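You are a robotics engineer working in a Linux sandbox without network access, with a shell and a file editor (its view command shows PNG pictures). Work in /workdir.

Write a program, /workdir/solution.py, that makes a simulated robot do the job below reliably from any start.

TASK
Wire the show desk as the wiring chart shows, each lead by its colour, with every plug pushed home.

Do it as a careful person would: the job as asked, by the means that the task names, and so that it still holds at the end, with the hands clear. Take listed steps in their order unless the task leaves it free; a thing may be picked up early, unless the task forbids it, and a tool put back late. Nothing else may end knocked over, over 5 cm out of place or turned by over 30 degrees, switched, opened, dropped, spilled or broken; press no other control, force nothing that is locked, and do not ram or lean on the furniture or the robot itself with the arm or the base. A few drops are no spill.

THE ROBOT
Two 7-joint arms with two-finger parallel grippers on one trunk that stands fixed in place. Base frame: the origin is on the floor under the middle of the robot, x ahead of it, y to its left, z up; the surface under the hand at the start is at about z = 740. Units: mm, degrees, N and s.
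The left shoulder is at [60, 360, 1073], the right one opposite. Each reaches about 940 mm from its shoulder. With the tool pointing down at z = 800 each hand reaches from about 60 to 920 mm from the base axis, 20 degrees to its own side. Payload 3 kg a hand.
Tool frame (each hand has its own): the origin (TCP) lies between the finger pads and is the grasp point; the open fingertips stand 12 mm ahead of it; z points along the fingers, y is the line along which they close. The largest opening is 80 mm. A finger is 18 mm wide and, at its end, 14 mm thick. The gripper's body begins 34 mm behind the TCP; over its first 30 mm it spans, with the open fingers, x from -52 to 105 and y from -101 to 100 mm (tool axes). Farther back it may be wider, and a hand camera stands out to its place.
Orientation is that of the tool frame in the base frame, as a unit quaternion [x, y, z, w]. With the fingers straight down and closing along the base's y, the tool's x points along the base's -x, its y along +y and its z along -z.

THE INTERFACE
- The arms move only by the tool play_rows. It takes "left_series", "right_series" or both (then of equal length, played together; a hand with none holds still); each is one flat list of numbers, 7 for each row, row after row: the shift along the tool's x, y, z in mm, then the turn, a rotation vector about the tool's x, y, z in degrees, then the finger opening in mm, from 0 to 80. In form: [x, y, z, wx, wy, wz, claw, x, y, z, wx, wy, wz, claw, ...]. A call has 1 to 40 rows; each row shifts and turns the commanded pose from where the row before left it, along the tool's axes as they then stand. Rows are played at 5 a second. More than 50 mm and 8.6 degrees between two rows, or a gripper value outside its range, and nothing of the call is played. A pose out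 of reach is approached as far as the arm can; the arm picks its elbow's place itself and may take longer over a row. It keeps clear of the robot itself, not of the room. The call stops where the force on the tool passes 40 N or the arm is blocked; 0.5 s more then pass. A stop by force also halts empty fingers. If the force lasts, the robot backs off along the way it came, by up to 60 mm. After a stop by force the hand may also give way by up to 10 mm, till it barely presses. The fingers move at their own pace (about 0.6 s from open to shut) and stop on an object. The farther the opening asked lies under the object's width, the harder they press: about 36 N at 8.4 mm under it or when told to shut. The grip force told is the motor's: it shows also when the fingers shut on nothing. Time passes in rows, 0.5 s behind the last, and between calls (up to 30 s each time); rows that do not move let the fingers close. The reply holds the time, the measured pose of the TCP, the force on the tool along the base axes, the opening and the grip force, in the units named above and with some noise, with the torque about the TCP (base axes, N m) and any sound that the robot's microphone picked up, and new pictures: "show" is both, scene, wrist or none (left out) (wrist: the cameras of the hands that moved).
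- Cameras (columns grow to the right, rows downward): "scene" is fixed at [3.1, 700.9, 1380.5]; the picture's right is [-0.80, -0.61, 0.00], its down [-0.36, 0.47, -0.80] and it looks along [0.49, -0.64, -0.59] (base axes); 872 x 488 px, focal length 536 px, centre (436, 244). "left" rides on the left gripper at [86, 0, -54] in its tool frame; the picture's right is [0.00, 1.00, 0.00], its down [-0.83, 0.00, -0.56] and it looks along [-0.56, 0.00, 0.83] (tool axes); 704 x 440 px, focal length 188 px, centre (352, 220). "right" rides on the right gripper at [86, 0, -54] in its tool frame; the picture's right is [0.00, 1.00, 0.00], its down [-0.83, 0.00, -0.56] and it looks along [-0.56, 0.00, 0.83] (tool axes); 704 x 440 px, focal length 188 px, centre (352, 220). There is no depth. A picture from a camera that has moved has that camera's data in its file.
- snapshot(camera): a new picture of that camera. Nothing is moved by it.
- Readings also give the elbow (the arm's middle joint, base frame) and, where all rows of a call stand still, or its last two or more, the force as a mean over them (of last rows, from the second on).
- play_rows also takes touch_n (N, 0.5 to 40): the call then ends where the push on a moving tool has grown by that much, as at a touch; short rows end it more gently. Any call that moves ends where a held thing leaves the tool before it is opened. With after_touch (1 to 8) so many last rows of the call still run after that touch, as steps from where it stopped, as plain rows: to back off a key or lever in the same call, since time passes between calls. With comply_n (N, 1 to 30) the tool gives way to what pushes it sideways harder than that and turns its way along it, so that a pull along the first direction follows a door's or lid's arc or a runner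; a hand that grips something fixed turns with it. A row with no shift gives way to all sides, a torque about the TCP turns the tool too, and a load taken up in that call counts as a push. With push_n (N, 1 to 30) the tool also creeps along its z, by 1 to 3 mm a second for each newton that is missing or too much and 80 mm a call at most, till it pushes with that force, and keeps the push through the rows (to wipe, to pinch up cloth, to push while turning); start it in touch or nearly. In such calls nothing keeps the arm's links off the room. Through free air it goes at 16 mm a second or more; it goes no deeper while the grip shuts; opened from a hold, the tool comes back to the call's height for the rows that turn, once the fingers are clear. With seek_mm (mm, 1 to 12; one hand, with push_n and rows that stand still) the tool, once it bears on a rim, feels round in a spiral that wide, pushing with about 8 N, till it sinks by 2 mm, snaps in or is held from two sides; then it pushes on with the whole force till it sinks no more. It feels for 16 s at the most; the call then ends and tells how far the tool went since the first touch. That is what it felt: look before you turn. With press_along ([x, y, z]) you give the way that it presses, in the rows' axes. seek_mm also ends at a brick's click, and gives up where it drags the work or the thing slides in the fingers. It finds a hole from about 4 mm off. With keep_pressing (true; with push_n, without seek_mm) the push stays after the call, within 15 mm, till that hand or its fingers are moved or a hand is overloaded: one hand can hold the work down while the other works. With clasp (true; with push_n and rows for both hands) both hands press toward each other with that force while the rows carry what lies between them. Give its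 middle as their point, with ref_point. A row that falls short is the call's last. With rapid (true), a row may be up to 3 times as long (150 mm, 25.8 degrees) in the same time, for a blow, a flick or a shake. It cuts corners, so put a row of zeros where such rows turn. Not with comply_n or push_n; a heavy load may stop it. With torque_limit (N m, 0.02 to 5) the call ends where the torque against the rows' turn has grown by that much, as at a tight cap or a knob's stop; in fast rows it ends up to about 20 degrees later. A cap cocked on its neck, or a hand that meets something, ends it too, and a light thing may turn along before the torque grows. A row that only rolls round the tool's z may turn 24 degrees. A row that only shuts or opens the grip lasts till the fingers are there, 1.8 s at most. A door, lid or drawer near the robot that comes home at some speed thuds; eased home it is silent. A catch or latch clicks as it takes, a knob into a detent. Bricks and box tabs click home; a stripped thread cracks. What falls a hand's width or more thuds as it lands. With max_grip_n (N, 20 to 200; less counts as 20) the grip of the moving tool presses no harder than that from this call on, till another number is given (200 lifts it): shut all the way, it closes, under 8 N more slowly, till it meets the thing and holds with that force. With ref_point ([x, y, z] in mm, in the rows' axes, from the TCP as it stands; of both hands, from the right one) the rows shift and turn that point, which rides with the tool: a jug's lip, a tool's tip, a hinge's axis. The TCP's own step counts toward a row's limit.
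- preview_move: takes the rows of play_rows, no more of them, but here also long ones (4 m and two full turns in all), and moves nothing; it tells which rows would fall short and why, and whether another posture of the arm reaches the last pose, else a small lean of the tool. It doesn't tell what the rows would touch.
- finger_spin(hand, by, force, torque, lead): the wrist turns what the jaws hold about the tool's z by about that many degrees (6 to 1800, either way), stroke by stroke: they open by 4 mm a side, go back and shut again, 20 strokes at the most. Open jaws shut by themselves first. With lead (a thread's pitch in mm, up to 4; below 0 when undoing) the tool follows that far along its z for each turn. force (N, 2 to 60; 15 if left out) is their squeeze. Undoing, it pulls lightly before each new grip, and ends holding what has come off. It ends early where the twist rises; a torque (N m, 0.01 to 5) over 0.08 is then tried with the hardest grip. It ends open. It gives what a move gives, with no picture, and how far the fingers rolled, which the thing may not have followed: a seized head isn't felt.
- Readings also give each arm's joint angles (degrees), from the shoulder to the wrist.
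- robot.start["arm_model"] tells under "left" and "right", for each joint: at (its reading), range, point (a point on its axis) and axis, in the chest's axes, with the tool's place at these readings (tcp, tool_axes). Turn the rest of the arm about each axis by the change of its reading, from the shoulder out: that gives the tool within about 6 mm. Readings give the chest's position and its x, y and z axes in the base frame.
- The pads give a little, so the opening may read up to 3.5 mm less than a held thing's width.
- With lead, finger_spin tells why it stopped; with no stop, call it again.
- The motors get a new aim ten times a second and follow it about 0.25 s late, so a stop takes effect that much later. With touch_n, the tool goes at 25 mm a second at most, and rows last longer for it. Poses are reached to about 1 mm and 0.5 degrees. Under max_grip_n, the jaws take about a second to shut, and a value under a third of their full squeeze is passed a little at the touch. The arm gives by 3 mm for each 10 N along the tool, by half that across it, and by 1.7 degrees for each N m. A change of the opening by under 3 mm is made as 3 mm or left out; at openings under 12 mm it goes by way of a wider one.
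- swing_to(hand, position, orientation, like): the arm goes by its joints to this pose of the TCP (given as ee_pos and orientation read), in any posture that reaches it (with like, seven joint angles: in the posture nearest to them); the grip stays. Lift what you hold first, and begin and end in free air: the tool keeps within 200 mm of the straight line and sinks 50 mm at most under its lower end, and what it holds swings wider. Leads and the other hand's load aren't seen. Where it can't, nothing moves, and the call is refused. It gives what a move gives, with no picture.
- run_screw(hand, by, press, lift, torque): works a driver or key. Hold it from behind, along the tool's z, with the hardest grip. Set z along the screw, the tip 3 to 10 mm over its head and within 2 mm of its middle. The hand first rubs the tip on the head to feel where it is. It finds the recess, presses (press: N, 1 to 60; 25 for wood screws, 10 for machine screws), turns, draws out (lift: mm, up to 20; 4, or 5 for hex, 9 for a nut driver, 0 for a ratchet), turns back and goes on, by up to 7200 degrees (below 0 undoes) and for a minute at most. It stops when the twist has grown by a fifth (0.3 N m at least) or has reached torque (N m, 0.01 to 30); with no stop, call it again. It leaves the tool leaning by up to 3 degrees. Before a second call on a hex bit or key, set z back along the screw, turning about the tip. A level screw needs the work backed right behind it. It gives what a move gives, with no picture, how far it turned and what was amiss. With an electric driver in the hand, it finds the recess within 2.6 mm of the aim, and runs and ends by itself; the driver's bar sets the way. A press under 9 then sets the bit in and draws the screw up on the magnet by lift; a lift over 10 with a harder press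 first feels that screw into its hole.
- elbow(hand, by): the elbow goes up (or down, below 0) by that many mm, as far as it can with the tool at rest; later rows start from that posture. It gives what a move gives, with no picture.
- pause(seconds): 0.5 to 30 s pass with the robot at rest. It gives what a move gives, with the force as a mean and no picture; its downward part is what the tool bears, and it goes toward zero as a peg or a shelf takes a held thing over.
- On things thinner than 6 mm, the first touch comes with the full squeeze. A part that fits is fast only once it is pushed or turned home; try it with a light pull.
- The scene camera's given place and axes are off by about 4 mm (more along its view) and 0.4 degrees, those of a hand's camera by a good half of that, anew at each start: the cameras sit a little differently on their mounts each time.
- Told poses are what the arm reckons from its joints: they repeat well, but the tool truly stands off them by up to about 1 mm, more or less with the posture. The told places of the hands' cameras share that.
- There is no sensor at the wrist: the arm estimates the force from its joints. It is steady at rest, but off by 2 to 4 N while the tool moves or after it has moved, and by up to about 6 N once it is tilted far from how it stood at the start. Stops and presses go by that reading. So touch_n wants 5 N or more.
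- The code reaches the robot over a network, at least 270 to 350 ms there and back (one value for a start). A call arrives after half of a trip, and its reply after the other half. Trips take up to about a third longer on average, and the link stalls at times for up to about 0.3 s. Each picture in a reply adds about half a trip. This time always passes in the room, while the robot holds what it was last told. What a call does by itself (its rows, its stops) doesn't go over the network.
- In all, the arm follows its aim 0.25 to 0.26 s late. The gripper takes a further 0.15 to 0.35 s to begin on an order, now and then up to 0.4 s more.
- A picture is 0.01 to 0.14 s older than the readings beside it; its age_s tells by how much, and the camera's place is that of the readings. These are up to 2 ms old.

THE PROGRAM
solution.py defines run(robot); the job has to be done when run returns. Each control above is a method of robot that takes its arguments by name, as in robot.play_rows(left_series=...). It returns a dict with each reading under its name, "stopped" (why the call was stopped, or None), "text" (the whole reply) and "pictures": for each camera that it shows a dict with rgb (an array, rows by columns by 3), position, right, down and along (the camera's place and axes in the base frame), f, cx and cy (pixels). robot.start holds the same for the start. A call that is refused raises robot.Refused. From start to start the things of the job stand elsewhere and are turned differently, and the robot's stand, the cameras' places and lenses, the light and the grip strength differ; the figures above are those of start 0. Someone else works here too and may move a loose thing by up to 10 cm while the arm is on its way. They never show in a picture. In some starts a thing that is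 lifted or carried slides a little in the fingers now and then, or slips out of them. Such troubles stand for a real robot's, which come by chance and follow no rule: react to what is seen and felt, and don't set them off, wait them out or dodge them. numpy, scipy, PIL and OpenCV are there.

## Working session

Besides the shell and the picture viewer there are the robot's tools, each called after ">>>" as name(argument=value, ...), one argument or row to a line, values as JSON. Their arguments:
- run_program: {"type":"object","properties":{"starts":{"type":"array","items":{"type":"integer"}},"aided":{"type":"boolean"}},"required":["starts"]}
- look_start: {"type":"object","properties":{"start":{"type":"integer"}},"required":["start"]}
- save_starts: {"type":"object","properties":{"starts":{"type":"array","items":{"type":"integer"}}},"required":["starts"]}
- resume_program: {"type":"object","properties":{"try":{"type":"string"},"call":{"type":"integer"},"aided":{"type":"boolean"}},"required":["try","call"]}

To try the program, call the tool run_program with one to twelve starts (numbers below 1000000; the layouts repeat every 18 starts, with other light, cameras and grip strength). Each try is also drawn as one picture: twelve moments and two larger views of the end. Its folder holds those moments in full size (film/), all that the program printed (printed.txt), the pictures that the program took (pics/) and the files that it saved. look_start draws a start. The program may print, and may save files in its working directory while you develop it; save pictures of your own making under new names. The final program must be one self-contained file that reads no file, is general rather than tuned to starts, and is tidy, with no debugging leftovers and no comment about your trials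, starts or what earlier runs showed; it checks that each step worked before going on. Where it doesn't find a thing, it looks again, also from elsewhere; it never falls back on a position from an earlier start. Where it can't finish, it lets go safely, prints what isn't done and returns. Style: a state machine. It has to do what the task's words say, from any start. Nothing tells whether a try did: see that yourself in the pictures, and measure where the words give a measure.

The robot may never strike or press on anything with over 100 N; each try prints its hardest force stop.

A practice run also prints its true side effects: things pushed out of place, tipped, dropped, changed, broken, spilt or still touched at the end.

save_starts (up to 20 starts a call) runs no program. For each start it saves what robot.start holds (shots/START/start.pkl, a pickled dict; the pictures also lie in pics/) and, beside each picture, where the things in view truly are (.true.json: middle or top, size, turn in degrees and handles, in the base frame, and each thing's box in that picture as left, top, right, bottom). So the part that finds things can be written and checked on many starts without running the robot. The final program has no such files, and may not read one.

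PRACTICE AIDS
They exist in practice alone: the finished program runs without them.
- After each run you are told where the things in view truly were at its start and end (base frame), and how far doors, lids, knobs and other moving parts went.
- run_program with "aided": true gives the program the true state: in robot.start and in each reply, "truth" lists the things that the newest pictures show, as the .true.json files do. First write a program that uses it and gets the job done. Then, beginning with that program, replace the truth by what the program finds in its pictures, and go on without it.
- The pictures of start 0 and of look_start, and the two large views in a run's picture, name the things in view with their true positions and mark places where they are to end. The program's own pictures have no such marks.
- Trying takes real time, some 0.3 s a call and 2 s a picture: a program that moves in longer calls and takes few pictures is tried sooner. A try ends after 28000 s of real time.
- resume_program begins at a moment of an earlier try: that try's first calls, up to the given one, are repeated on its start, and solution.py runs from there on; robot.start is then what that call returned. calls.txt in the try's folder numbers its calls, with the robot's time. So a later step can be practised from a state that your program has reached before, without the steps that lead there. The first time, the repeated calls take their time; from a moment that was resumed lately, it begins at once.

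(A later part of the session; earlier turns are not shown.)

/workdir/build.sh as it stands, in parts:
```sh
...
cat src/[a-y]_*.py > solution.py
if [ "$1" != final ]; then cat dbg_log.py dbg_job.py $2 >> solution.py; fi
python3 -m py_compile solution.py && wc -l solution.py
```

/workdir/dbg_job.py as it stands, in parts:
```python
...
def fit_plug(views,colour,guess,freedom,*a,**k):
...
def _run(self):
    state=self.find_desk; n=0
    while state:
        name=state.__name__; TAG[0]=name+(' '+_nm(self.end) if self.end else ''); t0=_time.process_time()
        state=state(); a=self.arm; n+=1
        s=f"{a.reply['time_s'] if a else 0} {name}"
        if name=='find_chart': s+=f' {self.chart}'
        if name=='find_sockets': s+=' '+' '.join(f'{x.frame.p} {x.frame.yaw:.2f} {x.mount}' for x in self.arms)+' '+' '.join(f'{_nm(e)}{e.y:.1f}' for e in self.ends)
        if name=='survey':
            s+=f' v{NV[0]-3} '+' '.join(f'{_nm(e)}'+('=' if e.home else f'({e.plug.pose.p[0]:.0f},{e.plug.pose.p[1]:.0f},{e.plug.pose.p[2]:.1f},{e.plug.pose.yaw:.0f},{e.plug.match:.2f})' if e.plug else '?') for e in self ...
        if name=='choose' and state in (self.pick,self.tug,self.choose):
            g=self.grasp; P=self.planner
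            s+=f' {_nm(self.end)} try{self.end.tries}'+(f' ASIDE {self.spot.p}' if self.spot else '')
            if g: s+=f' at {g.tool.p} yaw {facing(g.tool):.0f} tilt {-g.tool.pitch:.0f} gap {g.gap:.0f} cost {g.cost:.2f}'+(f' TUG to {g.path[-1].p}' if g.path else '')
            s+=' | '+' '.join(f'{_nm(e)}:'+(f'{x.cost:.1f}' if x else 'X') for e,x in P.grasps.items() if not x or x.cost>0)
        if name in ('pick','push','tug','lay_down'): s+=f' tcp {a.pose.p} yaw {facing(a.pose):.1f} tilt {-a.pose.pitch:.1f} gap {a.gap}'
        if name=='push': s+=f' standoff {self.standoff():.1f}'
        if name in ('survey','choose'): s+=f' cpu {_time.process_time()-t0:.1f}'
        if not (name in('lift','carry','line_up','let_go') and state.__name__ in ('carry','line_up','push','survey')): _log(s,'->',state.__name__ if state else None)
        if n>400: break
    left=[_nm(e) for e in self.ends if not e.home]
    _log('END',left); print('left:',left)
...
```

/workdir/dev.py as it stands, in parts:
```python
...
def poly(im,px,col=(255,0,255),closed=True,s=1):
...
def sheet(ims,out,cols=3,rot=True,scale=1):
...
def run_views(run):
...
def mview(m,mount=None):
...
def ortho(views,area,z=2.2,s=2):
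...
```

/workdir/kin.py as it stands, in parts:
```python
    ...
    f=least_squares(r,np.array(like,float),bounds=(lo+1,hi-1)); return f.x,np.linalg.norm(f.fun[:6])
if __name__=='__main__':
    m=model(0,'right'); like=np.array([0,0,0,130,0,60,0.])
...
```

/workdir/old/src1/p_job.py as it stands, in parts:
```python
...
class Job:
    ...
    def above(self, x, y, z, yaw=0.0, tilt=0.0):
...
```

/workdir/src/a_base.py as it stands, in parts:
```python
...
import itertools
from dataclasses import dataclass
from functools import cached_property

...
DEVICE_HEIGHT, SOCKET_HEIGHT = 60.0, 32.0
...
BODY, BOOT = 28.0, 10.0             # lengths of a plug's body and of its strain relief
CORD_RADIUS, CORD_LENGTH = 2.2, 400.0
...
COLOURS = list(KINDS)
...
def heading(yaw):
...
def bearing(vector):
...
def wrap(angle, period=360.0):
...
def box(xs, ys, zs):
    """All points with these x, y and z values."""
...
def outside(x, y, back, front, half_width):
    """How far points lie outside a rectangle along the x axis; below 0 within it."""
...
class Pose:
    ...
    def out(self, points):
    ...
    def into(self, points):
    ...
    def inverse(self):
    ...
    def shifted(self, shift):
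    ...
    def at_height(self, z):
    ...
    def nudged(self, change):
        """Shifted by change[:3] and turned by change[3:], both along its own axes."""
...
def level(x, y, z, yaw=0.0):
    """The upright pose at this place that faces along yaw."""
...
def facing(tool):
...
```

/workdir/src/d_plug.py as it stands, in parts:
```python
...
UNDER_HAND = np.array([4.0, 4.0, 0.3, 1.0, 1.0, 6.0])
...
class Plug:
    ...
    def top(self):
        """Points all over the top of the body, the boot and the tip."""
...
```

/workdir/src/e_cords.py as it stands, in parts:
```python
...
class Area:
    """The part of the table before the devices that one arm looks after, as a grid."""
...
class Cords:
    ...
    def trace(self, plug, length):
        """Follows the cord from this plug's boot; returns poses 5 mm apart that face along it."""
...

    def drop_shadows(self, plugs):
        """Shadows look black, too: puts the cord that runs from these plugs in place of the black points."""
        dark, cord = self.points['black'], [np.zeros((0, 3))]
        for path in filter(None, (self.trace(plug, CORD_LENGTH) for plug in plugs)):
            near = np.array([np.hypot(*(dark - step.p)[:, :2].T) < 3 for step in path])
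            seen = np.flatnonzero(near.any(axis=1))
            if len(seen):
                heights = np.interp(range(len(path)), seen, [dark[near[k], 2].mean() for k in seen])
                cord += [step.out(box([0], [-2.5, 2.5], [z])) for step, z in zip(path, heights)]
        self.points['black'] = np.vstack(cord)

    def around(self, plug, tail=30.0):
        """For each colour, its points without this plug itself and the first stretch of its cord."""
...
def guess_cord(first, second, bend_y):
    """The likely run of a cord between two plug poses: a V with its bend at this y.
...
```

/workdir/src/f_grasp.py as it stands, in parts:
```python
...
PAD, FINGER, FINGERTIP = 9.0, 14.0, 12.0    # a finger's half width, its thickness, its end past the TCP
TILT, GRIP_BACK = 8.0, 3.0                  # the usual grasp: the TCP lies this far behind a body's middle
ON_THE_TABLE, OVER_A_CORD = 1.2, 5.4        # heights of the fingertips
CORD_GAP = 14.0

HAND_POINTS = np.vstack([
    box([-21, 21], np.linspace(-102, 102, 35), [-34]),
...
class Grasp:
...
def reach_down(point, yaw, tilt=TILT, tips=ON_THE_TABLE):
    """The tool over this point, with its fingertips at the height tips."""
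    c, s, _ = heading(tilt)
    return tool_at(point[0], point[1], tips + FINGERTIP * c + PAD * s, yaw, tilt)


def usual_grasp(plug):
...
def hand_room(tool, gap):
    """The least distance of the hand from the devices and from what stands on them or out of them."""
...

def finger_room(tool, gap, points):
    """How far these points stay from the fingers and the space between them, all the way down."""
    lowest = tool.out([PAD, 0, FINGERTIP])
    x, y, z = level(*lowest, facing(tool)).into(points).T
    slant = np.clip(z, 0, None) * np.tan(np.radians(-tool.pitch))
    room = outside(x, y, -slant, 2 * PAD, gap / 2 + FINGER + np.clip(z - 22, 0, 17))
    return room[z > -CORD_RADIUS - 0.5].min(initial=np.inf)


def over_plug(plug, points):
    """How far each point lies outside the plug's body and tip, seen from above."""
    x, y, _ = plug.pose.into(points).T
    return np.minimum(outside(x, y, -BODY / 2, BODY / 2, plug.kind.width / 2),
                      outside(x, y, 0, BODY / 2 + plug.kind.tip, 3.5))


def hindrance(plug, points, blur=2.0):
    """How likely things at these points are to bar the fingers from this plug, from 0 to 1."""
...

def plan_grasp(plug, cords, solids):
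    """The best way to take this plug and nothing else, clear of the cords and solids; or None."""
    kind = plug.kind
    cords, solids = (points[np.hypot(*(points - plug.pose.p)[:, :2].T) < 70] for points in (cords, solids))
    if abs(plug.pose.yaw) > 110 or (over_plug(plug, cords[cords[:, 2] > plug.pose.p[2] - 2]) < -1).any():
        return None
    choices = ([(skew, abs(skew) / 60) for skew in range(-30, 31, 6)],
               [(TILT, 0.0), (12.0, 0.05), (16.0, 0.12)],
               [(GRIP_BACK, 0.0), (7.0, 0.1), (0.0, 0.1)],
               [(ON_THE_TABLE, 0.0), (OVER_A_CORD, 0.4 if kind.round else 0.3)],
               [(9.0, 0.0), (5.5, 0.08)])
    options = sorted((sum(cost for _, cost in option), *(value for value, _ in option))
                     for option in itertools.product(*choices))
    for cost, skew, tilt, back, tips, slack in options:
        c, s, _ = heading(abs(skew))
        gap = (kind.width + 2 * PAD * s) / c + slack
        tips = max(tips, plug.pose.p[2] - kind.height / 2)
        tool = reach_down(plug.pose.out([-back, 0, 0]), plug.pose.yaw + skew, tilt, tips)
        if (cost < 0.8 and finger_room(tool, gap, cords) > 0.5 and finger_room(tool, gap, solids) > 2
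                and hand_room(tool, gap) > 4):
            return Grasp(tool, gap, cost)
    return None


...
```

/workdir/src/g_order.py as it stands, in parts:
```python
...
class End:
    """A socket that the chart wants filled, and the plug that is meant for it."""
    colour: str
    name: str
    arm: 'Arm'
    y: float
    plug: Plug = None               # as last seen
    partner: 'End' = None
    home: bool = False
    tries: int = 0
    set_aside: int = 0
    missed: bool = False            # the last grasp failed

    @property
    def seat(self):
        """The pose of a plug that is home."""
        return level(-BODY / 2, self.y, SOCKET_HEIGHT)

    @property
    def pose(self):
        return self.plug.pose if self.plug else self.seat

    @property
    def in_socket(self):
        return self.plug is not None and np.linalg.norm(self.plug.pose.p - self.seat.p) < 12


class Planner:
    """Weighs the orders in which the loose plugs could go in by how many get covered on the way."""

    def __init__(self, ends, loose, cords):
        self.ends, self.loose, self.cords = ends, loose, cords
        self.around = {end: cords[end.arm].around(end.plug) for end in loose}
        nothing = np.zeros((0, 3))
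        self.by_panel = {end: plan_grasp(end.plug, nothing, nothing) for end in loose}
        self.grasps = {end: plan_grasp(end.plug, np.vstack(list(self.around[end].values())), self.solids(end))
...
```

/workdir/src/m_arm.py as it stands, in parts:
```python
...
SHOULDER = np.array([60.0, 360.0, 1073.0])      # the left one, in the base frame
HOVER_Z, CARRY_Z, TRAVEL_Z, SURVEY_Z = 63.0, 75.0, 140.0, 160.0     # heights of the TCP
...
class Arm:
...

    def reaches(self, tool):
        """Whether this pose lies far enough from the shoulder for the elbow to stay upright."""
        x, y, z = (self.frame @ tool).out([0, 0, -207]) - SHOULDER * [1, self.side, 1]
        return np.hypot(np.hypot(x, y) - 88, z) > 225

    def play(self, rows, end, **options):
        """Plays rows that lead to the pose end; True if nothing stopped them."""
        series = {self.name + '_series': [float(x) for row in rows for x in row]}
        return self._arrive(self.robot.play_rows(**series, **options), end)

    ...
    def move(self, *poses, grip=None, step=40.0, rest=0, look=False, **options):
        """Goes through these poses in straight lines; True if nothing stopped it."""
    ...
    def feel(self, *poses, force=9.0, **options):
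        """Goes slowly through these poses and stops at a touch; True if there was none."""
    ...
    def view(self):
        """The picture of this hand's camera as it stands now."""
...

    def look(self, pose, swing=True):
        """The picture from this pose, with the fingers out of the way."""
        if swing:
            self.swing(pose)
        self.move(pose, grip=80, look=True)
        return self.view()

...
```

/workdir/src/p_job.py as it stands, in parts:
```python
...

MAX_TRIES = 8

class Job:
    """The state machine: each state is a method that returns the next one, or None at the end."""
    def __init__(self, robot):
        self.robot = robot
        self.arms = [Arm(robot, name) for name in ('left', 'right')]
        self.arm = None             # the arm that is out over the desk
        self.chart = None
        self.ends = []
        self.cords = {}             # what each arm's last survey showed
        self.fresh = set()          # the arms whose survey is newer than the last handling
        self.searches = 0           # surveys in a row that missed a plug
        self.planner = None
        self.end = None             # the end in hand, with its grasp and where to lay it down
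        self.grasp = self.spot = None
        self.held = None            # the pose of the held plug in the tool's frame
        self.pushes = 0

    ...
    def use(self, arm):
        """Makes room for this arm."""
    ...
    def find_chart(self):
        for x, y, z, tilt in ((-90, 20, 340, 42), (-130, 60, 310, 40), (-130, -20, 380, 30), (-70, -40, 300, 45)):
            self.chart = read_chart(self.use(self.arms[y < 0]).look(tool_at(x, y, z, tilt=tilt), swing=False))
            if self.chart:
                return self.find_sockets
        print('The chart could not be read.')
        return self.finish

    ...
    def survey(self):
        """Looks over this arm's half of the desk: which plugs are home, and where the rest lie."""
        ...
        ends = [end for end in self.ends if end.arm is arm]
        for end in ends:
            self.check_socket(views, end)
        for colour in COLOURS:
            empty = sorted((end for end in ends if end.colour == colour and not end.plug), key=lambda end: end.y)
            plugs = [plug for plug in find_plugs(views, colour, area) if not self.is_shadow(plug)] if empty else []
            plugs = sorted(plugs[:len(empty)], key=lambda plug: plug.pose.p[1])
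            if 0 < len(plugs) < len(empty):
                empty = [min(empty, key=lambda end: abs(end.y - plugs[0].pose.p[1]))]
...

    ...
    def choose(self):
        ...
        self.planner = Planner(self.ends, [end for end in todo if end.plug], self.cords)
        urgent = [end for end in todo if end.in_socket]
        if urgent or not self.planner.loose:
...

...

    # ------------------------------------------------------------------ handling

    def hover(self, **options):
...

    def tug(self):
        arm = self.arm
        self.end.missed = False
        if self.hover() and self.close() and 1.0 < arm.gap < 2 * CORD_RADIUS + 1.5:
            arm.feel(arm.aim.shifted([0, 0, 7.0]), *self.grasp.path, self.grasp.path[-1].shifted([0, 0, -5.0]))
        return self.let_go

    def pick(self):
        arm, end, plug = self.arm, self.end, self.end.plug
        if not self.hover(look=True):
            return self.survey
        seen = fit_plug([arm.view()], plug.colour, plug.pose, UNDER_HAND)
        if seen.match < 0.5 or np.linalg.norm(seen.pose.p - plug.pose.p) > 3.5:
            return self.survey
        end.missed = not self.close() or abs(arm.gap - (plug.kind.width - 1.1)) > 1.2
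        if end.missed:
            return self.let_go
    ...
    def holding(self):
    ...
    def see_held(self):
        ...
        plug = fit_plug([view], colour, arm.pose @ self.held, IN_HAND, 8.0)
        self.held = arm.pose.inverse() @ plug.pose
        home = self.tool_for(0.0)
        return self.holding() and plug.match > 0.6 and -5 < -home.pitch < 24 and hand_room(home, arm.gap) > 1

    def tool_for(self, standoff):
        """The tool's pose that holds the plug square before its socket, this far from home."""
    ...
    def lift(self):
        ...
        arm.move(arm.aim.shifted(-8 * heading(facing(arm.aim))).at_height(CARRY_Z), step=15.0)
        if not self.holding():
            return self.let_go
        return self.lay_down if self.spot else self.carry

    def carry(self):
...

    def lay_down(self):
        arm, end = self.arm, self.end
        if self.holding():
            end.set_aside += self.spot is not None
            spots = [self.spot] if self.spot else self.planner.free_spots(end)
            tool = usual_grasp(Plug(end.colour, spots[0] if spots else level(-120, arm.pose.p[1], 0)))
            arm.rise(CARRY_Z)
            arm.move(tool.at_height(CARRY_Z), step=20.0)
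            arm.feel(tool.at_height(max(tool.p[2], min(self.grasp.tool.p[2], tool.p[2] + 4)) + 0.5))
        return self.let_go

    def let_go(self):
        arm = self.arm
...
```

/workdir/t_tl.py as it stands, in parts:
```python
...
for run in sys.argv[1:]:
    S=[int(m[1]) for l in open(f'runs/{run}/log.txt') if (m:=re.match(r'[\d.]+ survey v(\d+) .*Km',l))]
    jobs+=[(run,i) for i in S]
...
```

```bash
cd /workdir && cp -r src old/src_007 && python3 - <<'E'
import re
# ---------------- grasps
s=open('src/f_grasp.py').read()
s=s.replace("CORD_GAP = 14.0\n","CORD_GAP = 12.0                             # the opening for a cord\n")
s=s.replace("tips + FINGERTIP * c + PAD * s, yaw, tilt)","tips + FINGERTIP * c + PAD * abs(s), yaw, tilt)")
a=s.index("def finger_room"); b=s.index("def over_plug")
s=s[:a]+'''def finger_room(tool, gap, points, thickness=FINGER):
    """How far these points stay from the fingers and the space between them, all the way down."""
    x, y, z = level(*tool.out([0, 0, FINGERTIP]), facing(tool)).into(points).T
    z = z + PAD * abs(tool.R[2, 0])
    slant = np.clip(z, 0, None) * np.tan(np.radians(tool.pitch))
    room = outside(x, y, np.minimum(slant, 0) - PAD, np.maximum(slant, 0) + PAD,
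                   gap / 2 + thickness + np.clip(z - 22, 0, 17))
    return room[z > -CORD_RADIUS - 0.5].min(initial=np.inf)


def within(points, place, distance):
    """Those of the points that lie this near to the place, seen from above."""
    return points[np.hypot(*(points - place)[:, :2].T) < distance]


'''+s[b:]
a=s.index("def plan_grasp")
s=s[:a]+'''def plan_grasp(arm, plug, cords=NOTHING, solids=NOTHING):
    """The best way to take this plug and nothing else, clear of the cords and solids; or None."""
    kind = plug.kind
    cords, solids = within(cords, plug.pose.p, 70), within(solids, plug.pose.p, 70)
    if (over_plug(plug, cords[cords[:, 2] > plug.pose.p[2] - 2]) < -1).any():
        return None
    shallow = 0.4 if kind.round else 0.3
    choices = ([(skew, abs(skew) / 60) for skew in range(-30, 31, 6)],
               [(TILT, 0.0), (12.0, 0.05), (16.0, 0.12), (0.0, 0.15), (-20.0, 0.6)],
               [(GRIP_BACK, 0.0), (7.0, 0.1), (0.0, 0.1)],
               # the fingertips may stay above a cord that lies flat, or press down one that hangs
               [((ON_THE_TABLE, FINGER), 0.0), ((OVER_A_CORD, FINGER), shallow), ((OVER_A_CORD, 2.0), shallow + 0.2)],
               [(9.0, 0.0), (5.5, 0.08)])
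    options = sorted((sum(cost for _, cost in option), *(value for value, _ in option))
                     for option in itertools.product(*choices))
    for cost, skew, tilt, back, (tips, thickness), slack in options:
        if cost > 0.8:
            break
        c, s, _ = heading(abs(skew))
        gap = (kind.width + 2 * PAD * s) / c + slack
        tips = max(tips, plug.pose.p[2] - kind.height / 2)
        tool = reach_down(plug.pose.out([-back, 0, 0]), plug.pose.yaw + skew, tilt, tips)
        if (finger_room(tool, gap, cords, thickness) > 0.5 and finger_room(tool, gap, solids) > 2
                and hand_room(tool, gap) > 4 and arm.reaches(tool)):
            return Grasp(tool, gap, cost)
    return None


def cord_holds(end, cords, solids):
    """The places where the fingers could take this end's cord.

    Yields how risky each is, the cord's pose there, and its length from there to the plug's middle.
    """
    boot, half = BODY / 2 + BOOT, CORD_LENGTH / 2
    near = [end.pose.nudged([-boot - 2, 0, 0, 0, 0, 0]), *cords.trace(end.plug, half + 10)]
    far = cords.trace(end.partner.plug, half - 10) if end.partner.plug else []
    spots = [(spot, boot + 5 * k) for k, spot in enumerate(near)]
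    spots += [(spot, boot + CORD_LENGTH - 5 * k) for k, spot in enumerate(far, 1)]
    places, lengths = np.array([spot.p for spot, _ in spots]), np.array([length for _, length in spots])
    others = np.vstack([points for colour, points in cords.points.items() if colour != end.colour])
    for spot, length in spots[::2]:
        tool = reach_down(spot.p, spot.yaw)
        if length > CORD_LENGTH - 80 or finger_room(tool, CORD_GAP, np.vstack([solids, end.plug.top()])) < 2:
            continue
        close = within(np.vstack([others, places[np.abs(lengths - length) > 40] * [1, 1, 0] + [0, 0, CORD_RADIUS]]),
                       spot.p, 60)
        flat = close[close[:, 2] < 8]
        risk = 0.5 * (finger_room(tool, CORD_GAP, flat) < 0.5) + 0.3 * (finger_room(tool, CORD_GAP, close) < 1)
        yield risk + 0.5 * len(within(end.tugged, spot.p, 12)), spot, length


def drawn_along(plug, spot, length, angle, distance):
    """How the hand and the plug move when the cord is drawn from a spot, at an angle to the line from the plug.

    Returns a pair of motions for each quarter of the way.  The plug trails like a cart, once the
    cord is taut.
    """
    link = (spot.p - plug.pose.p)[:2]
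    span, way = np.linalg.norm(link), heading(bearing(link) + angle)
    motions = []
    for gone in np.linspace(0, distance, 5)[1:]:
        taut = max(gone - 0.8 * max(length - span, 0), 0)
        swing = angle - 2 * np.degrees(np.arctan(np.tan(np.radians(angle) / 2) * np.exp(-taut / span)))
        motions.append([level(*spot.p + along * way, swing) @ level(*-spot.p) for along in (gone, taut)])
    return motions


def plan_tug(end, cords, solids):
    """How to draw a plug that can't be gripped to a free place by its cord; or None."""
    arm, plug = end.arm, end.plug
    others = within(np.vstack([*cords.around(plug, 170).values(), solids]), plug.pose.p, 220)
    aloft = np.vstack([points[points[:, 2] > 12] for points in cords.points.values()])
    options = []
    for risk, spot, length in cord_holds(end, cords, solids):
        widest = 160 if length < 50 else 80         # close behind the plug, the cord is stiff enough to push
        for angle, distance in itertools.product(range(-widest, widest + 1, 20), (35, 55, 80, 110, 150)):
            motions = drawn_along(plug, spot, length, angle, distance)
            hand, drawn = motions[-1][0].out(spot.p), Plug(plug.colour, motions[-1][1] @ plug.pose)
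            slack = CORD_LENGTH + 2 * (BODY / 2 + BOOT) - length - np.linalg.norm(hand - end.partner.pose.p)
            moved = np.linalg.norm(drawn.pose.p - plug.pose.p)
            if hand[0] > -280 and abs(hand[1]) < 470 and slack > 25 and moved > 20 and drawn.pose.p[0] < -60:
                cost = risk + distance / 800 + length / 600 + (drawn.pose.yaw / 90) ** 2
                cost += hindrance(drawn, within(others, drawn.pose.p, 70), 5.0)
                options.append((cost + 0.5 * (hand_room(usual_grasp(drawn), 30) < 12), spot, motions))
    best = None
    for cost, spot, motions in sorted(options, key=lambda option: option[0]):
        if best and cost > best.cost:
            break
        for tilt, yaw in itertools.product((TILT, -10.0, -25.0), (wrap(spot.yaw, 180.0), wrap(spot.yaw, 180.0) + 180)):
            tool = reach_down(spot.p, yaw, tilt)
            path = tuple((hand @ tool).shifted([0, 0, 7.0]) for hand, _ in motions)
            if all(arm.reaches(pose) and hand_room(pose, CORD_GAP) > 5 and finger_room(pose, CORD_GAP, solids) > 2
                   for pose in (tool, *path)):
                cost += 0.3 * any(finger_room(pose, 5.0, aloft) < 0 for pose in path)
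                cost += 0.1 * sum((over_plug(Plug(plug.colour, motion @ plug.pose), others) < 0).any()
                                  for _, motion in motions)
                if best is None or cost < best.cost:
                    best = Grasp(tool, CORD_GAP, cost, path)
                break
    return best
'''
s=s.replace("HAND_POINTS = np","NOTHING = np.zeros((0, 3))\nHAND_POINTS = np",1)
open('src/f_grasp.py','w').write(s)

# ---------------- order
s=open('src/g_order.py').read()
s=s.replace('''    set_aside: int = 0
    missed: bool = False            # the last grasp failed
''','''    doubted: bool = False           # the last close look didn't bear the survey out
    missed: bool = False            # the last grasp failed
    tugged: np.ndarray = field(default_factory=NOTHING.copy)    # where its cord has been taken
''')
a=s.index("class Planner")
s=s[:a].rstrip('\n')+'''

    def dragged(self):
        """The likely pose of this end's plug once its partner has gone home first."""
        side = np.sign(self.partner.y - self.y)
        forward, sideways, _ = self.partner.seat.p - self.partner.pose.p
        push = forward * np.clip(0.25 - side * sideways / 300, 0.03, 0.7)
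        swing = np.clip(0.2 * side * sideways + 0.4 * max(forward - 70, 0), 0, 60)
        return level(*self.pose.p + [push, -0.6 * side * push, 0], self.pose.yaw - side * swing)


class Planner:
    """Weighs the orders in which the loose plugs could go in by how many get covered or dragged on the way."""

    def __init__(self, ends, loose, cords):
        self.ends, self.loose, self.cords = ends, loose, cords
        self.around = {end: cords[end.arm].around(end.plug) for end in loose}
        self.grasps = {end: plan_grasp(end.arm, end.plug, np.vstack(list(self.around[end].values())), self.solids(end))
                       if end.plug.match else None for end in loose}

    def solids(self, end):
        """The points of all plugs but this end's, with the first stretch of cord of those in sockets."""
        others = [other for other in self.ends if other.plug and other is not end]
        stub = box(-BODY / 2 - BOOT - np.arange(4, 21, 4), [-3, 3], [0])
        return np.vstack([NOTHING, *(other.plug.top() for other in others),
                          *(other.pose.out(stub) for other in others if other.in_socket)])

    def bend(self, end, poses):
        """The y of a lead's bend once its ends are at these poses."""
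        pair = (end, end.partner)
        points = self.cords[end.arm].points[end.colour]
        if all(poses[e].p[2] == SOCKET_HEIGHT or e.home for e in pair) or not len(points):
            return np.mean([poses[e].p[1] for e in pair])
        far = sum(np.linalg.norm(points - e.pose.p, axis=1) for e in pair)
        y = points[np.abs(far - min(far.max(), CORD_LENGTH + 30)).argmin(), 1]
        for e in pair:
            forward, sideways, _ = poses[e].p - e.pose.p
            y += 0.5 * sideways + 0.3 * forward * np.sign(e.y - e.partner.y)
        return y

    def risks(self, colour, seated):
        """How much this lead hinders each loose plug, once these of its ends have gone home."""
        pair = [end for end in self.ends if end.colour == colour]
        poses = {end: end.seat if end in seated else end.dragged() if seated and not end.home else end.pose
                 for end in pair}
        tops = {end: Plug(colour, poses[end]).top() for end in pair}
        if seated:
            cord, blur = guess_cord(*poses.values(), self.bend(pair[0], poses))
        risks = []
        for end in self.loose:
            plug = Plug(end.colour, poses.get(end, end.pose))
            if seated:
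                far = np.linalg.norm(cord - plug.pose.p, axis=1) > 70 if end in pair else slice(None)
                risk = hindrance(plug, cord[far], blur[far])
            else:
                risk = hindrance(plug, self.around[end][colour])
            risk = max(risk, hindrance(plug, np.vstack([tops[other] for other in pair if other is not end])))
            if end in pair and end not in seated:
                grasp = plan_grasp(end.arm, plug)
                risk += (grasp.cost if grasp else 1.0) + (plug.pose.p[0] - end.pose.p[0]) / 100
            risks.append(risk)
        return np.array(risks)

    def costs(self):
        """For each loose end, the cost of the best order that begins with it."""
        sets, bits = np.arange(1 << len(self.loose)), np.arange(len(self.loose))[:, None]
        done = sets >> bits & 1
        step = np.zeros(done.shape)
        for colour in COLOURS:
            own = [k for k, end in enumerate(self.loose) if end.colour == colour]
            for state in itertools.product((0, 1), repeat=len(own)):
                seated = [self.loose[k] for k, flag in zip(own, state) if flag]
                step[:, (done[own].T == state).all(axis=1)] += self.risks(colour, seated)[:, None]
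        step[:, 0] = [grasp.cost if grasp else 1.0 for grasp in self.grasps.values()]
        step = np.minimum(step, 1.0) * (1 + 0.05 * done.sum(axis=0))
        for k, other in enumerate(self.loose):
            # A lead with one end in is easily dragged by its neighbours, and a plug near the panels under them.
            half = done[self.loose.index(other.partner)] if other.partner in self.loose else other.partner.home
            harm = (0.6 * half + 0.15 * np.exp(min(other.pose.p[0] + 40, 0) / 30)) * (1 - done[k])
            step[[end.arm is other.arm and end.colour != other.colour for end in self.loose]] += harm
        to_go = np.zeros(len(sets))
        for _ in self.loose:
            total = np.where(done, np.inf, step + to_go[sets | 1 << bits])
            to_go = np.append(total.min(axis=0)[:-1], 0.0)
        return dict(zip(self.loose, total[:, 0]))

    def ranking(self, arm):
        """The loose ends, best first.  The arm that is at work goes on where it is all the same."""
        costs = self.costs() if self.loose else {}
        return sorted(costs, key=lambda end: (not end.in_socket, costs[end] + 0.05 * (end.arm is not arm) + 0.1 * end.tries))

    def free_spot(self, end, place):
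        """A pose on the table near this place where this end's plug can be laid down and gripped again."""
        points = np.vstack([self.solids(end), *(points for colour, points in self.around[end].items() if colour != end.colour)])
        spots = [level(x, place[1] + y, end.plug.kind.height / 2) for x in range(-70, -171, -25) for y in range(-100, 101, 20)]
        return min(spots, key=lambda spot: hindrance(Plug(end.colour, spot), points) + np.linalg.norm(spot.p - place) / 500
                   + (np.linalg.norm(spot.p - end.partner.pose.p) > 0.8 * CORD_LENGTH))
'''
open('src/g_order.py','w').write(s)

s=open('src/a_base.py').read()
s=s.replace("from dataclasses import dataclass\n","from dataclasses import dataclass, field\n")
open('src/a_base.py','w').write(s)

# ---------------- arm
s=open('src/m_arm.py').read()
a=s.index("    def reaches"); b=s.index("    def play")
s=s[:a]+'''    def reaches(self, tool):
        """Whether the arm can go down to this pose and up again without folding or twisting too far."""
        x, y, z = (self.frame @ tool.at_height(CARRY_Z)).out([0, 0, -207]) - SHOULDER * [1, self.side, 1]
        return np.hypot(np.hypot(x, y) - 88, z) > 225 and abs(wrap(facing(tool) - 0.5 * bearing([x, y]))) < 115

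'''+s[b:]
s=s.replace('''    def look(self, pose, swing=True):
        """The picture from this pose, with the fingers out of the way."""
        if swing:
            self.swing(pose)
''','''    def look(self, pose):
        """The picture from this pose, with the fingers out of the way."""
        self.swing(pose)
''')
open('src/m_arm.py','w').write(s)

# ---------------- job
s=open('src/p_job.py').read()
s=s.replace(", swing=False","").replace("MAX_TRIES = 8","MAX_TRIES = 14                      # for each plug")
s=s.replace('''        self.end = None             # the end in hand, with its grasp and where to lay it down
        self.grasp = self.spot = None
''','''        self.end = self.grasp = None
''')
s=s.replace('''        self.searches = 0
        self.fresh.add(arm)
        return self.choose
''','''        for end in ends:
            if not end.plug and end.partner.plug:
                end.plug = self.cords[arm].far_end(end.partner.plug)
        self.searches = 0
        self.fresh.add(arm)
        return self.choose
''')
a=s.index("        urgent = [end for end in todo"); b=s.index("    # ------------------------------------------------------------------ handling")
s=s[:a]+'''        for end in self.planner.ranking(self.arm):
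            if end.arm not in self.fresh:
                self.use(end.arm)
                return self.survey
            grasp = self.planner.grasps[end]
            if grasp is None or end.missed:
                grasp = plan_tug(end, self.cords[end.arm], self.planner.solids(end)) or grasp
            if grasp:
                self.use(end.arm)
                self.end, self.grasp = end, grasp
                end.tries += 1
                self.fresh.clear()
                return self.tug if grasp.path else self.pick
        for end in todo:
            end.tries += MAX_TRIES // 3
        self.fresh.clear()
        self.use(todo[0].arm)
        return self.survey

'''+s[b:]
a=s.index("    def tug(self)"); b=s.index("        end.missed = not self.close()")
s=s[:a]+'''    def tug(self):
        arm, end, path = self.arm, self.end, self.grasp.path
        end.missed, end.tugged = False, np.vstack([end.tugged, self.grasp.tool.p])
        if self.hover() and self.close() and 1.0 < arm.gap < 4 * CORD_RADIUS:
            arm.feel(arm.aim.shifted([0, 0, 7.0]), *path, path[-1].shifted([0, 0, -5.0]))
        return self.let_go

    def pick(self):
        arm, end, plug = self.arm, self.end, self.end.plug
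        if not self.hover(look=True):
            return self.survey
        seen = fit_plug([arm.view()], plug.colour, plug.pose, UNDER_HAND)
        end.doubted = not end.doubted and (seen.match < 0.5 or np.linalg.norm(seen.pose.p - plug.pose.p) > 3.5)
        if end.doubted:
            return self.survey
'''+s[b:]
s=s.replace('''        self.held = arm.pose.inverse() @ plug.pose
        home = self.tool_for(0.0)
        return self.holding() and plug.match > 0.6 and -5''','''        clear = plug.match > 0.6
        if clear:
            self.held = arm.pose.inverse() @ plug.pose
        home = self.tool_for(0.0)
        return self.holding() and (clear or not self.pushes) and -5''')
s=s.replace('''        if not self.holding():
            return self.let_go
        return self.lay_down if self.spot else self.carry
''','''        return self.carry if self.holding() else self.let_go
''')
a=s.index("    def lay_down(self)"); b=s.index("    def let_go")
s=s[:a]+'''    def lay_down(self):
        arm = self.arm
        if self.holding():
            tool = self.planner.free_spot(self.end, arm.pose.p) @ self.held.inverse()
            arm.rise(CARRY_Z)
            arm.move(tool.at_height(CARRY_Z), step=20.0)
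            arm.feel(tool.shifted([0, 0, 1.5]))
        return self.let_go

'''+s[b:]
s=s.replace("            self.spot = None\n","")
open('src/p_job.py','w').write(s)

s=open('src/e_cords.py').read()
s=s.replace('''    def drop_shadows(''','''    def far_end(self, plug):
        """A guess at the plug at the other end of this one's cord; None if little of the cord shows."""
        path = self.trace(plug, CORD_LENGTH + BOOT + BODY)
        if len(path) < 20:
            return None
        return Plug(plug.colour, path[-1].nudged([-BODY / 2, 0, plug.kind.height / 2, 0, 0, 0]))

    def drop_shadows(''')
open('src/e_cords.py','w').write(s)

s=open('dbg_job.py').read()
s=s.replace("+(f' ASIDE {self.spot.p}' if self.spot else '')","").replace("state in (self.pick,self.tug,self.choose)","state in (self.pick,self.tug)")
s=s.replace("{facing(g.tool):.0f}","{wrap(facing(g.tool)):.0f}").replace("if n>400: break","if n>330: break")
open('dbg_job.py','w').write(s)
E
./build.sh
cat > t_plan.py <<'E'
# offline: rebuild a Job from logged surveys and show the plan.  usage: t_plan.py run leftIdx rightIdx [home ends]
from dev import *
SY=dict(Yd=392,Gd=347,Rd=256,Ym=136,Gm=98,Rm=60,Om=22,Km=-16,Bm=-92,Od=-169,Kd=-259,Bd=-349)
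import re
CN=dict(Y='yellow',G='green',R='red',O='orange',K='black',B='blue')
def nm(e): return ('K' if e.colour=='black' else e.colour[0].upper())+e.name[0]
class FakeArm(Arm):
    def __init__(s,name): s.name=name; s.side=1 if name=='left' else -1; s.views=[]
    def off_by(s,p): return 0,0
    def rise(s,z): pass
    def park(s): pass
    def look(s,p): return s.views.pop(0)
def job(run,idxs):
    V=run_views(run); log=open(f'runs/{run}/log.txt').read()
    sy={n:float(y) for n,y in re.findall(r'([A-Z][md])(-?[0-9.]+)',[l for l in log.split('\n') if 'find_sockets' in l and 'survey' in l][0])}
    J=Job.__new__(Job); J.arms=[FakeArm('left'),FakeArm('right')]; J.ends=[]; J.cords={}; J.fresh=set(); J.arm=None
    for c in 'YGROKB':
        p=[End(CN[c],n,J.arms[c in 'OKB'],sy[c+n[0]]) for n in ('mixer','device')]; p[0].partner,p[1].partner=p[1],p[0]; J.ends+=p
    J.vs={}
    for i in idxs:
        line=[l for l in log.split('\n') if f'survey v{i} ' in l][0]
        a=J.arms[V[i]['hand']=='right']; a.frame=level(*V[i]['frame']); a.views=[mview(m) for m in V[i:i+3]]; J.vs[a]=list(a.views)
        for e in J.ends:
            if nm(e)+'=' in line: e.home=True; e.tries=1
        J.arm=a; J.searches=2; J.survey()
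    J.ends=[e for e in J.ends if e.arm in J.cords]
    J.planner=Planner(J.ends,[e for e in J.ends if e.plug and not e.home],J.cords)
    return J
def draw(J,a,gs=(),s=1.5):
    im,f=ortho(J.vs[a],Area(a.side),s=s)
    for e in J.ends:
        if e.arm is a and e.plug and not e.home:
            poly(im,f(e.pose.out([[-14,-8,0],[14,-8,0],[22,0,0],[14,8,0],[-14,8,0]])),(255,255,255))
    for g in gs:
        for sd in (-1,1): poly(im,f(g.tool.out(box([-9,9],sd*(g.gap/2+np.array([0,14])),[12])[[0,1,3,2]])),(255,0,255))
        if g.path: poly(im,f(np.array([g.tool.p]+[p.p for p in g.path])),(0,255,255),False)
    return im
if __name__=='__main__':
    ims=[]
    for arg in sys.argv[1:]:
        run,idx=arg.split(':'); J=job(run,list(map(int,idx.split(','))))
        t=time.time(); P=J.planner; c=P.costs(); print(arg,' '.join(f"{nm(e)}:{c[e]:.2f}/"+(f"{P.grasps[e].cost:.1f}" if P.grasps[e] else 'X') for e in sorted(c,key=c.get)),'%.1fs'%(time.time()-t))
        for a in J.cords:
            gs=[]
            for e in P.loose:
                if e.arm is a:
                    g=P.grasps[e]
                    if not g:
                        t=time.time(); g=plan_tug(e,J.cords[a],P.solids(e)); print('  tug',nm(e),g and (g.tool.p,g.path[-1].p,round(wrap(facing(g.tool))),round(wrap(facing(g.path[-1]))),round(-g.tool.pitch),round(g.cost,2)),'%.1fs'%(time.time()-t))
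                    if g: gs.append(g)
            im=draw(J,a,gs,1.3); cv2.putText(im,arg,(3,12),0,.45,(255,0,255),1); ims.append(im)
    sheet(ims,'v/a.png',2,rot=False)
E
python3 t_plan.py 007_start7:19 007_start7:30 007_start7:48 007_start7:60 007_start7:113 007_start7:40
```

```text
1470 solution.pyTraceback (most recent call last):
  File "/workdir/t_plan.py", line 42, in <module>
    t=time.time(); P=J.planner; c=P.costs(); print(arg,' '.join(f"{nm(e)}:{c[e]:.2f}/"+(f"{P.grasps[e].cost:.1f}" if P.grasps[e] else 'X') for e in sorted(c,key=c.get)),'%.1fs'%(time.time()-t))
                                  ~~~~~~~^^
  File "src", line 952, in costs
  File "src", line 936, in risks
    return _nx.concatenate(arrs, 0, dtype=dtype, casting=casting)
           ~~~~~~~~~~~~~~~^^^^^^^^^^^^^^^^^^^^^^^^^^^^^^^^^^^^^^^
ValueError: need at least one array to concatenate
```

View /workdir/v/a.png

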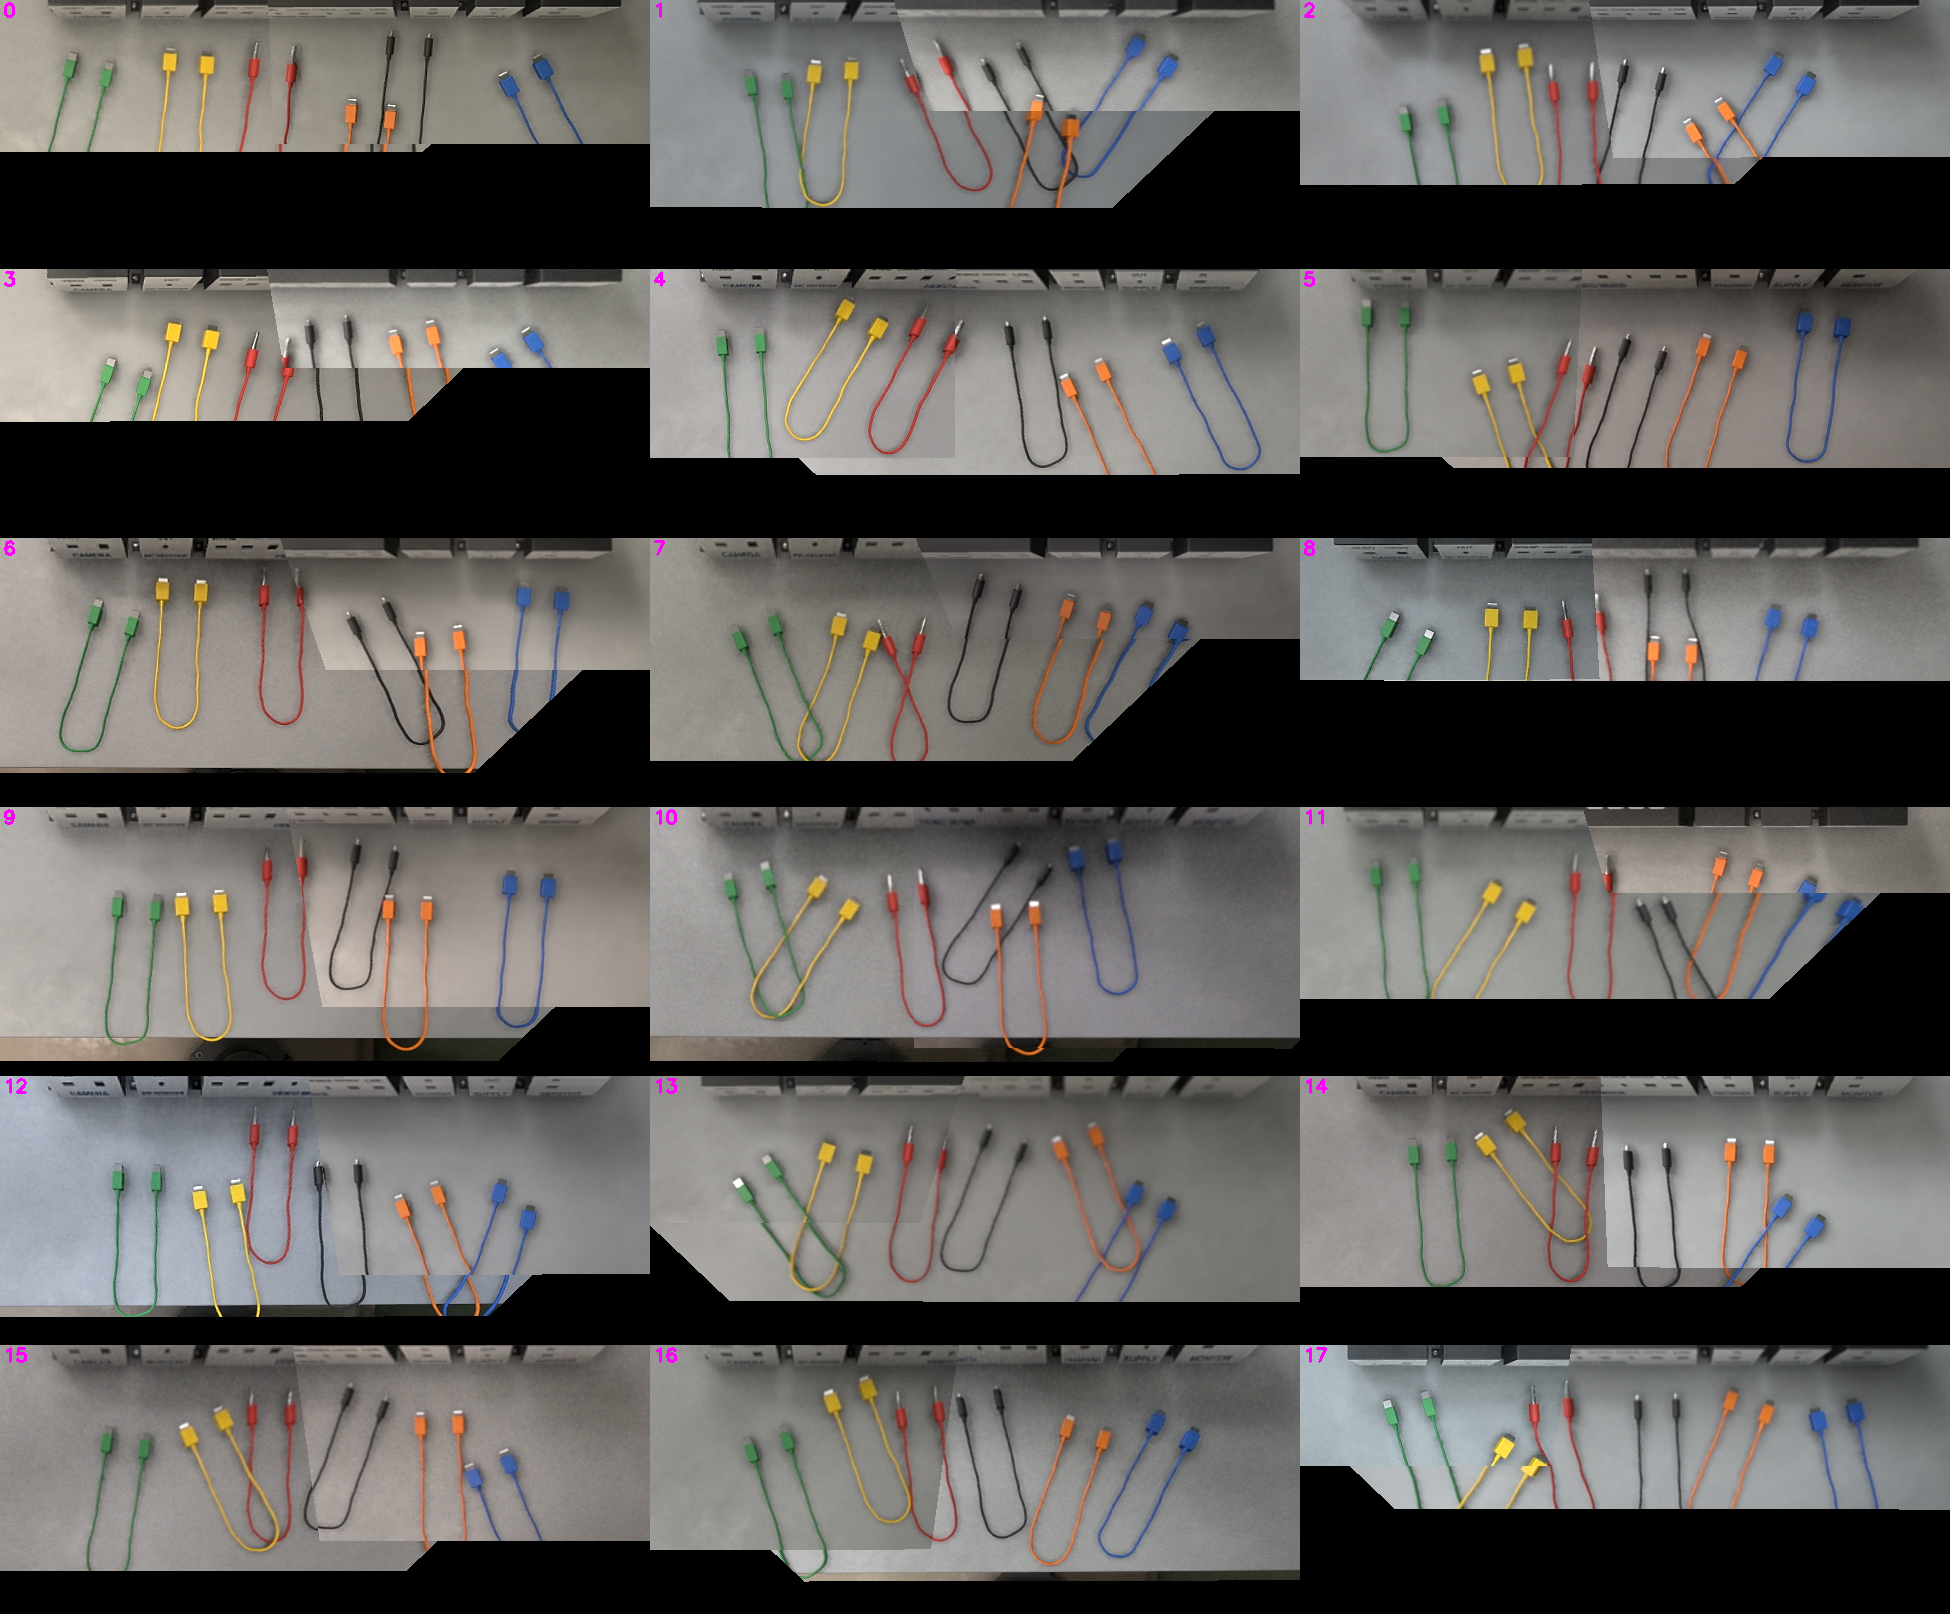

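```bash
cd /workdir && sed -i '/J.ends=\[e for e in J.ends if e.arm in J.cords\]/d' t_plan.py && python3 t_plan.py 007_start7:19 007_start7:30 007_start7:48 007_start7:60 007_start7:113 007_start7:40
```

```text
007_start7:19 Yd:2.29/0.0 Ym:2.43/X Gm:2.55/0.0 Rd:2.82/0.4 Gd:2.94/0.0 Rm:3.43/0.0 0.0s
  tug Ym (array([-176. ,  181.9,   14.3]), array([-230.9,  179.3,   21.3]), -17, -3, 8, np.float64(0.16)) 0.6s
007_start7:30 Ym:2.44/0.6 Gm:2.55/0.0 Yd:2.82/X Gd:2.94/0.0 Rd:3.49/X Rm:3.87/X 0.0s
  tug Yd (array([-162.7,  234.4,   14.6]), array([-240.2,  254.4,   21.6]), -14, -14, -10, np.float64(0.28)) 0.6s
  tug Rm (array([-191.2,   49.9,   14.3]), array([-256.1,    3. ,   21.3]), -17, 17, 8, np.float64(1.25)) 0.5s
  tug Rd (array([-192.5,   62.7,   14.3]), array([-255.7,  111.7,   21.3]), 8, -23, 8, np.float64(1.26)) 0.5s
007_start7:48 Gm:1.09/0.0 Rd:2.89/X Rm:3.30/X 0.0s
  tug Rm (array([-188. ,   62.3,   14.3]), array([-241.3,  158.6,   21.3]), -24, -61, 8, np.float64(1.49)) 0.6s
  tug Rd (array([-193. ,   63.7,   14.3]), array([-268.9,   88.9,   21.3]), 0, -15, 8, np.float64(1.46)) 0.5s
007_start7:60 Om:2.00/0.5 Km:3.12/0.0 Kd:3.16/0.0 Bm:3.59/0.0 Bd:3.76/0.0 0.0s
007_start7:113 Gm:0.38/0.0 Rm:2.42/0.1 Rd:3.11/X 0.0s
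  tug Rd (array([-264.7,   50.7,   14.3]), array([-268.3,  200.6,   21.3]), 12, 84, 8, np.float64(2.01)) 0.4s
007_start7:40 Yd:2.87/0.0 Gm:2.90/X Rm:5.85/X Rd:6.47/X 0.1s
  tug Gm (array([-96.3, 282.9,  14.3]), array([-173.2,  260.7,   21.3]), 51, 21, 8, np.float64(1.23)) 0.7s
  tug Rm (array([-191.5,   49.5,   14.3]), array([-279.5,  -16.4,   21.3]), -17, 20, 8, np.float64(1.11)) 0.6s
  tug Rd (array([-192.9,   64.1,   14.3]), array([-255.1,  114.5,   21.3]), 0, -30, 8, np.float64(1.27)) 0.6s
```

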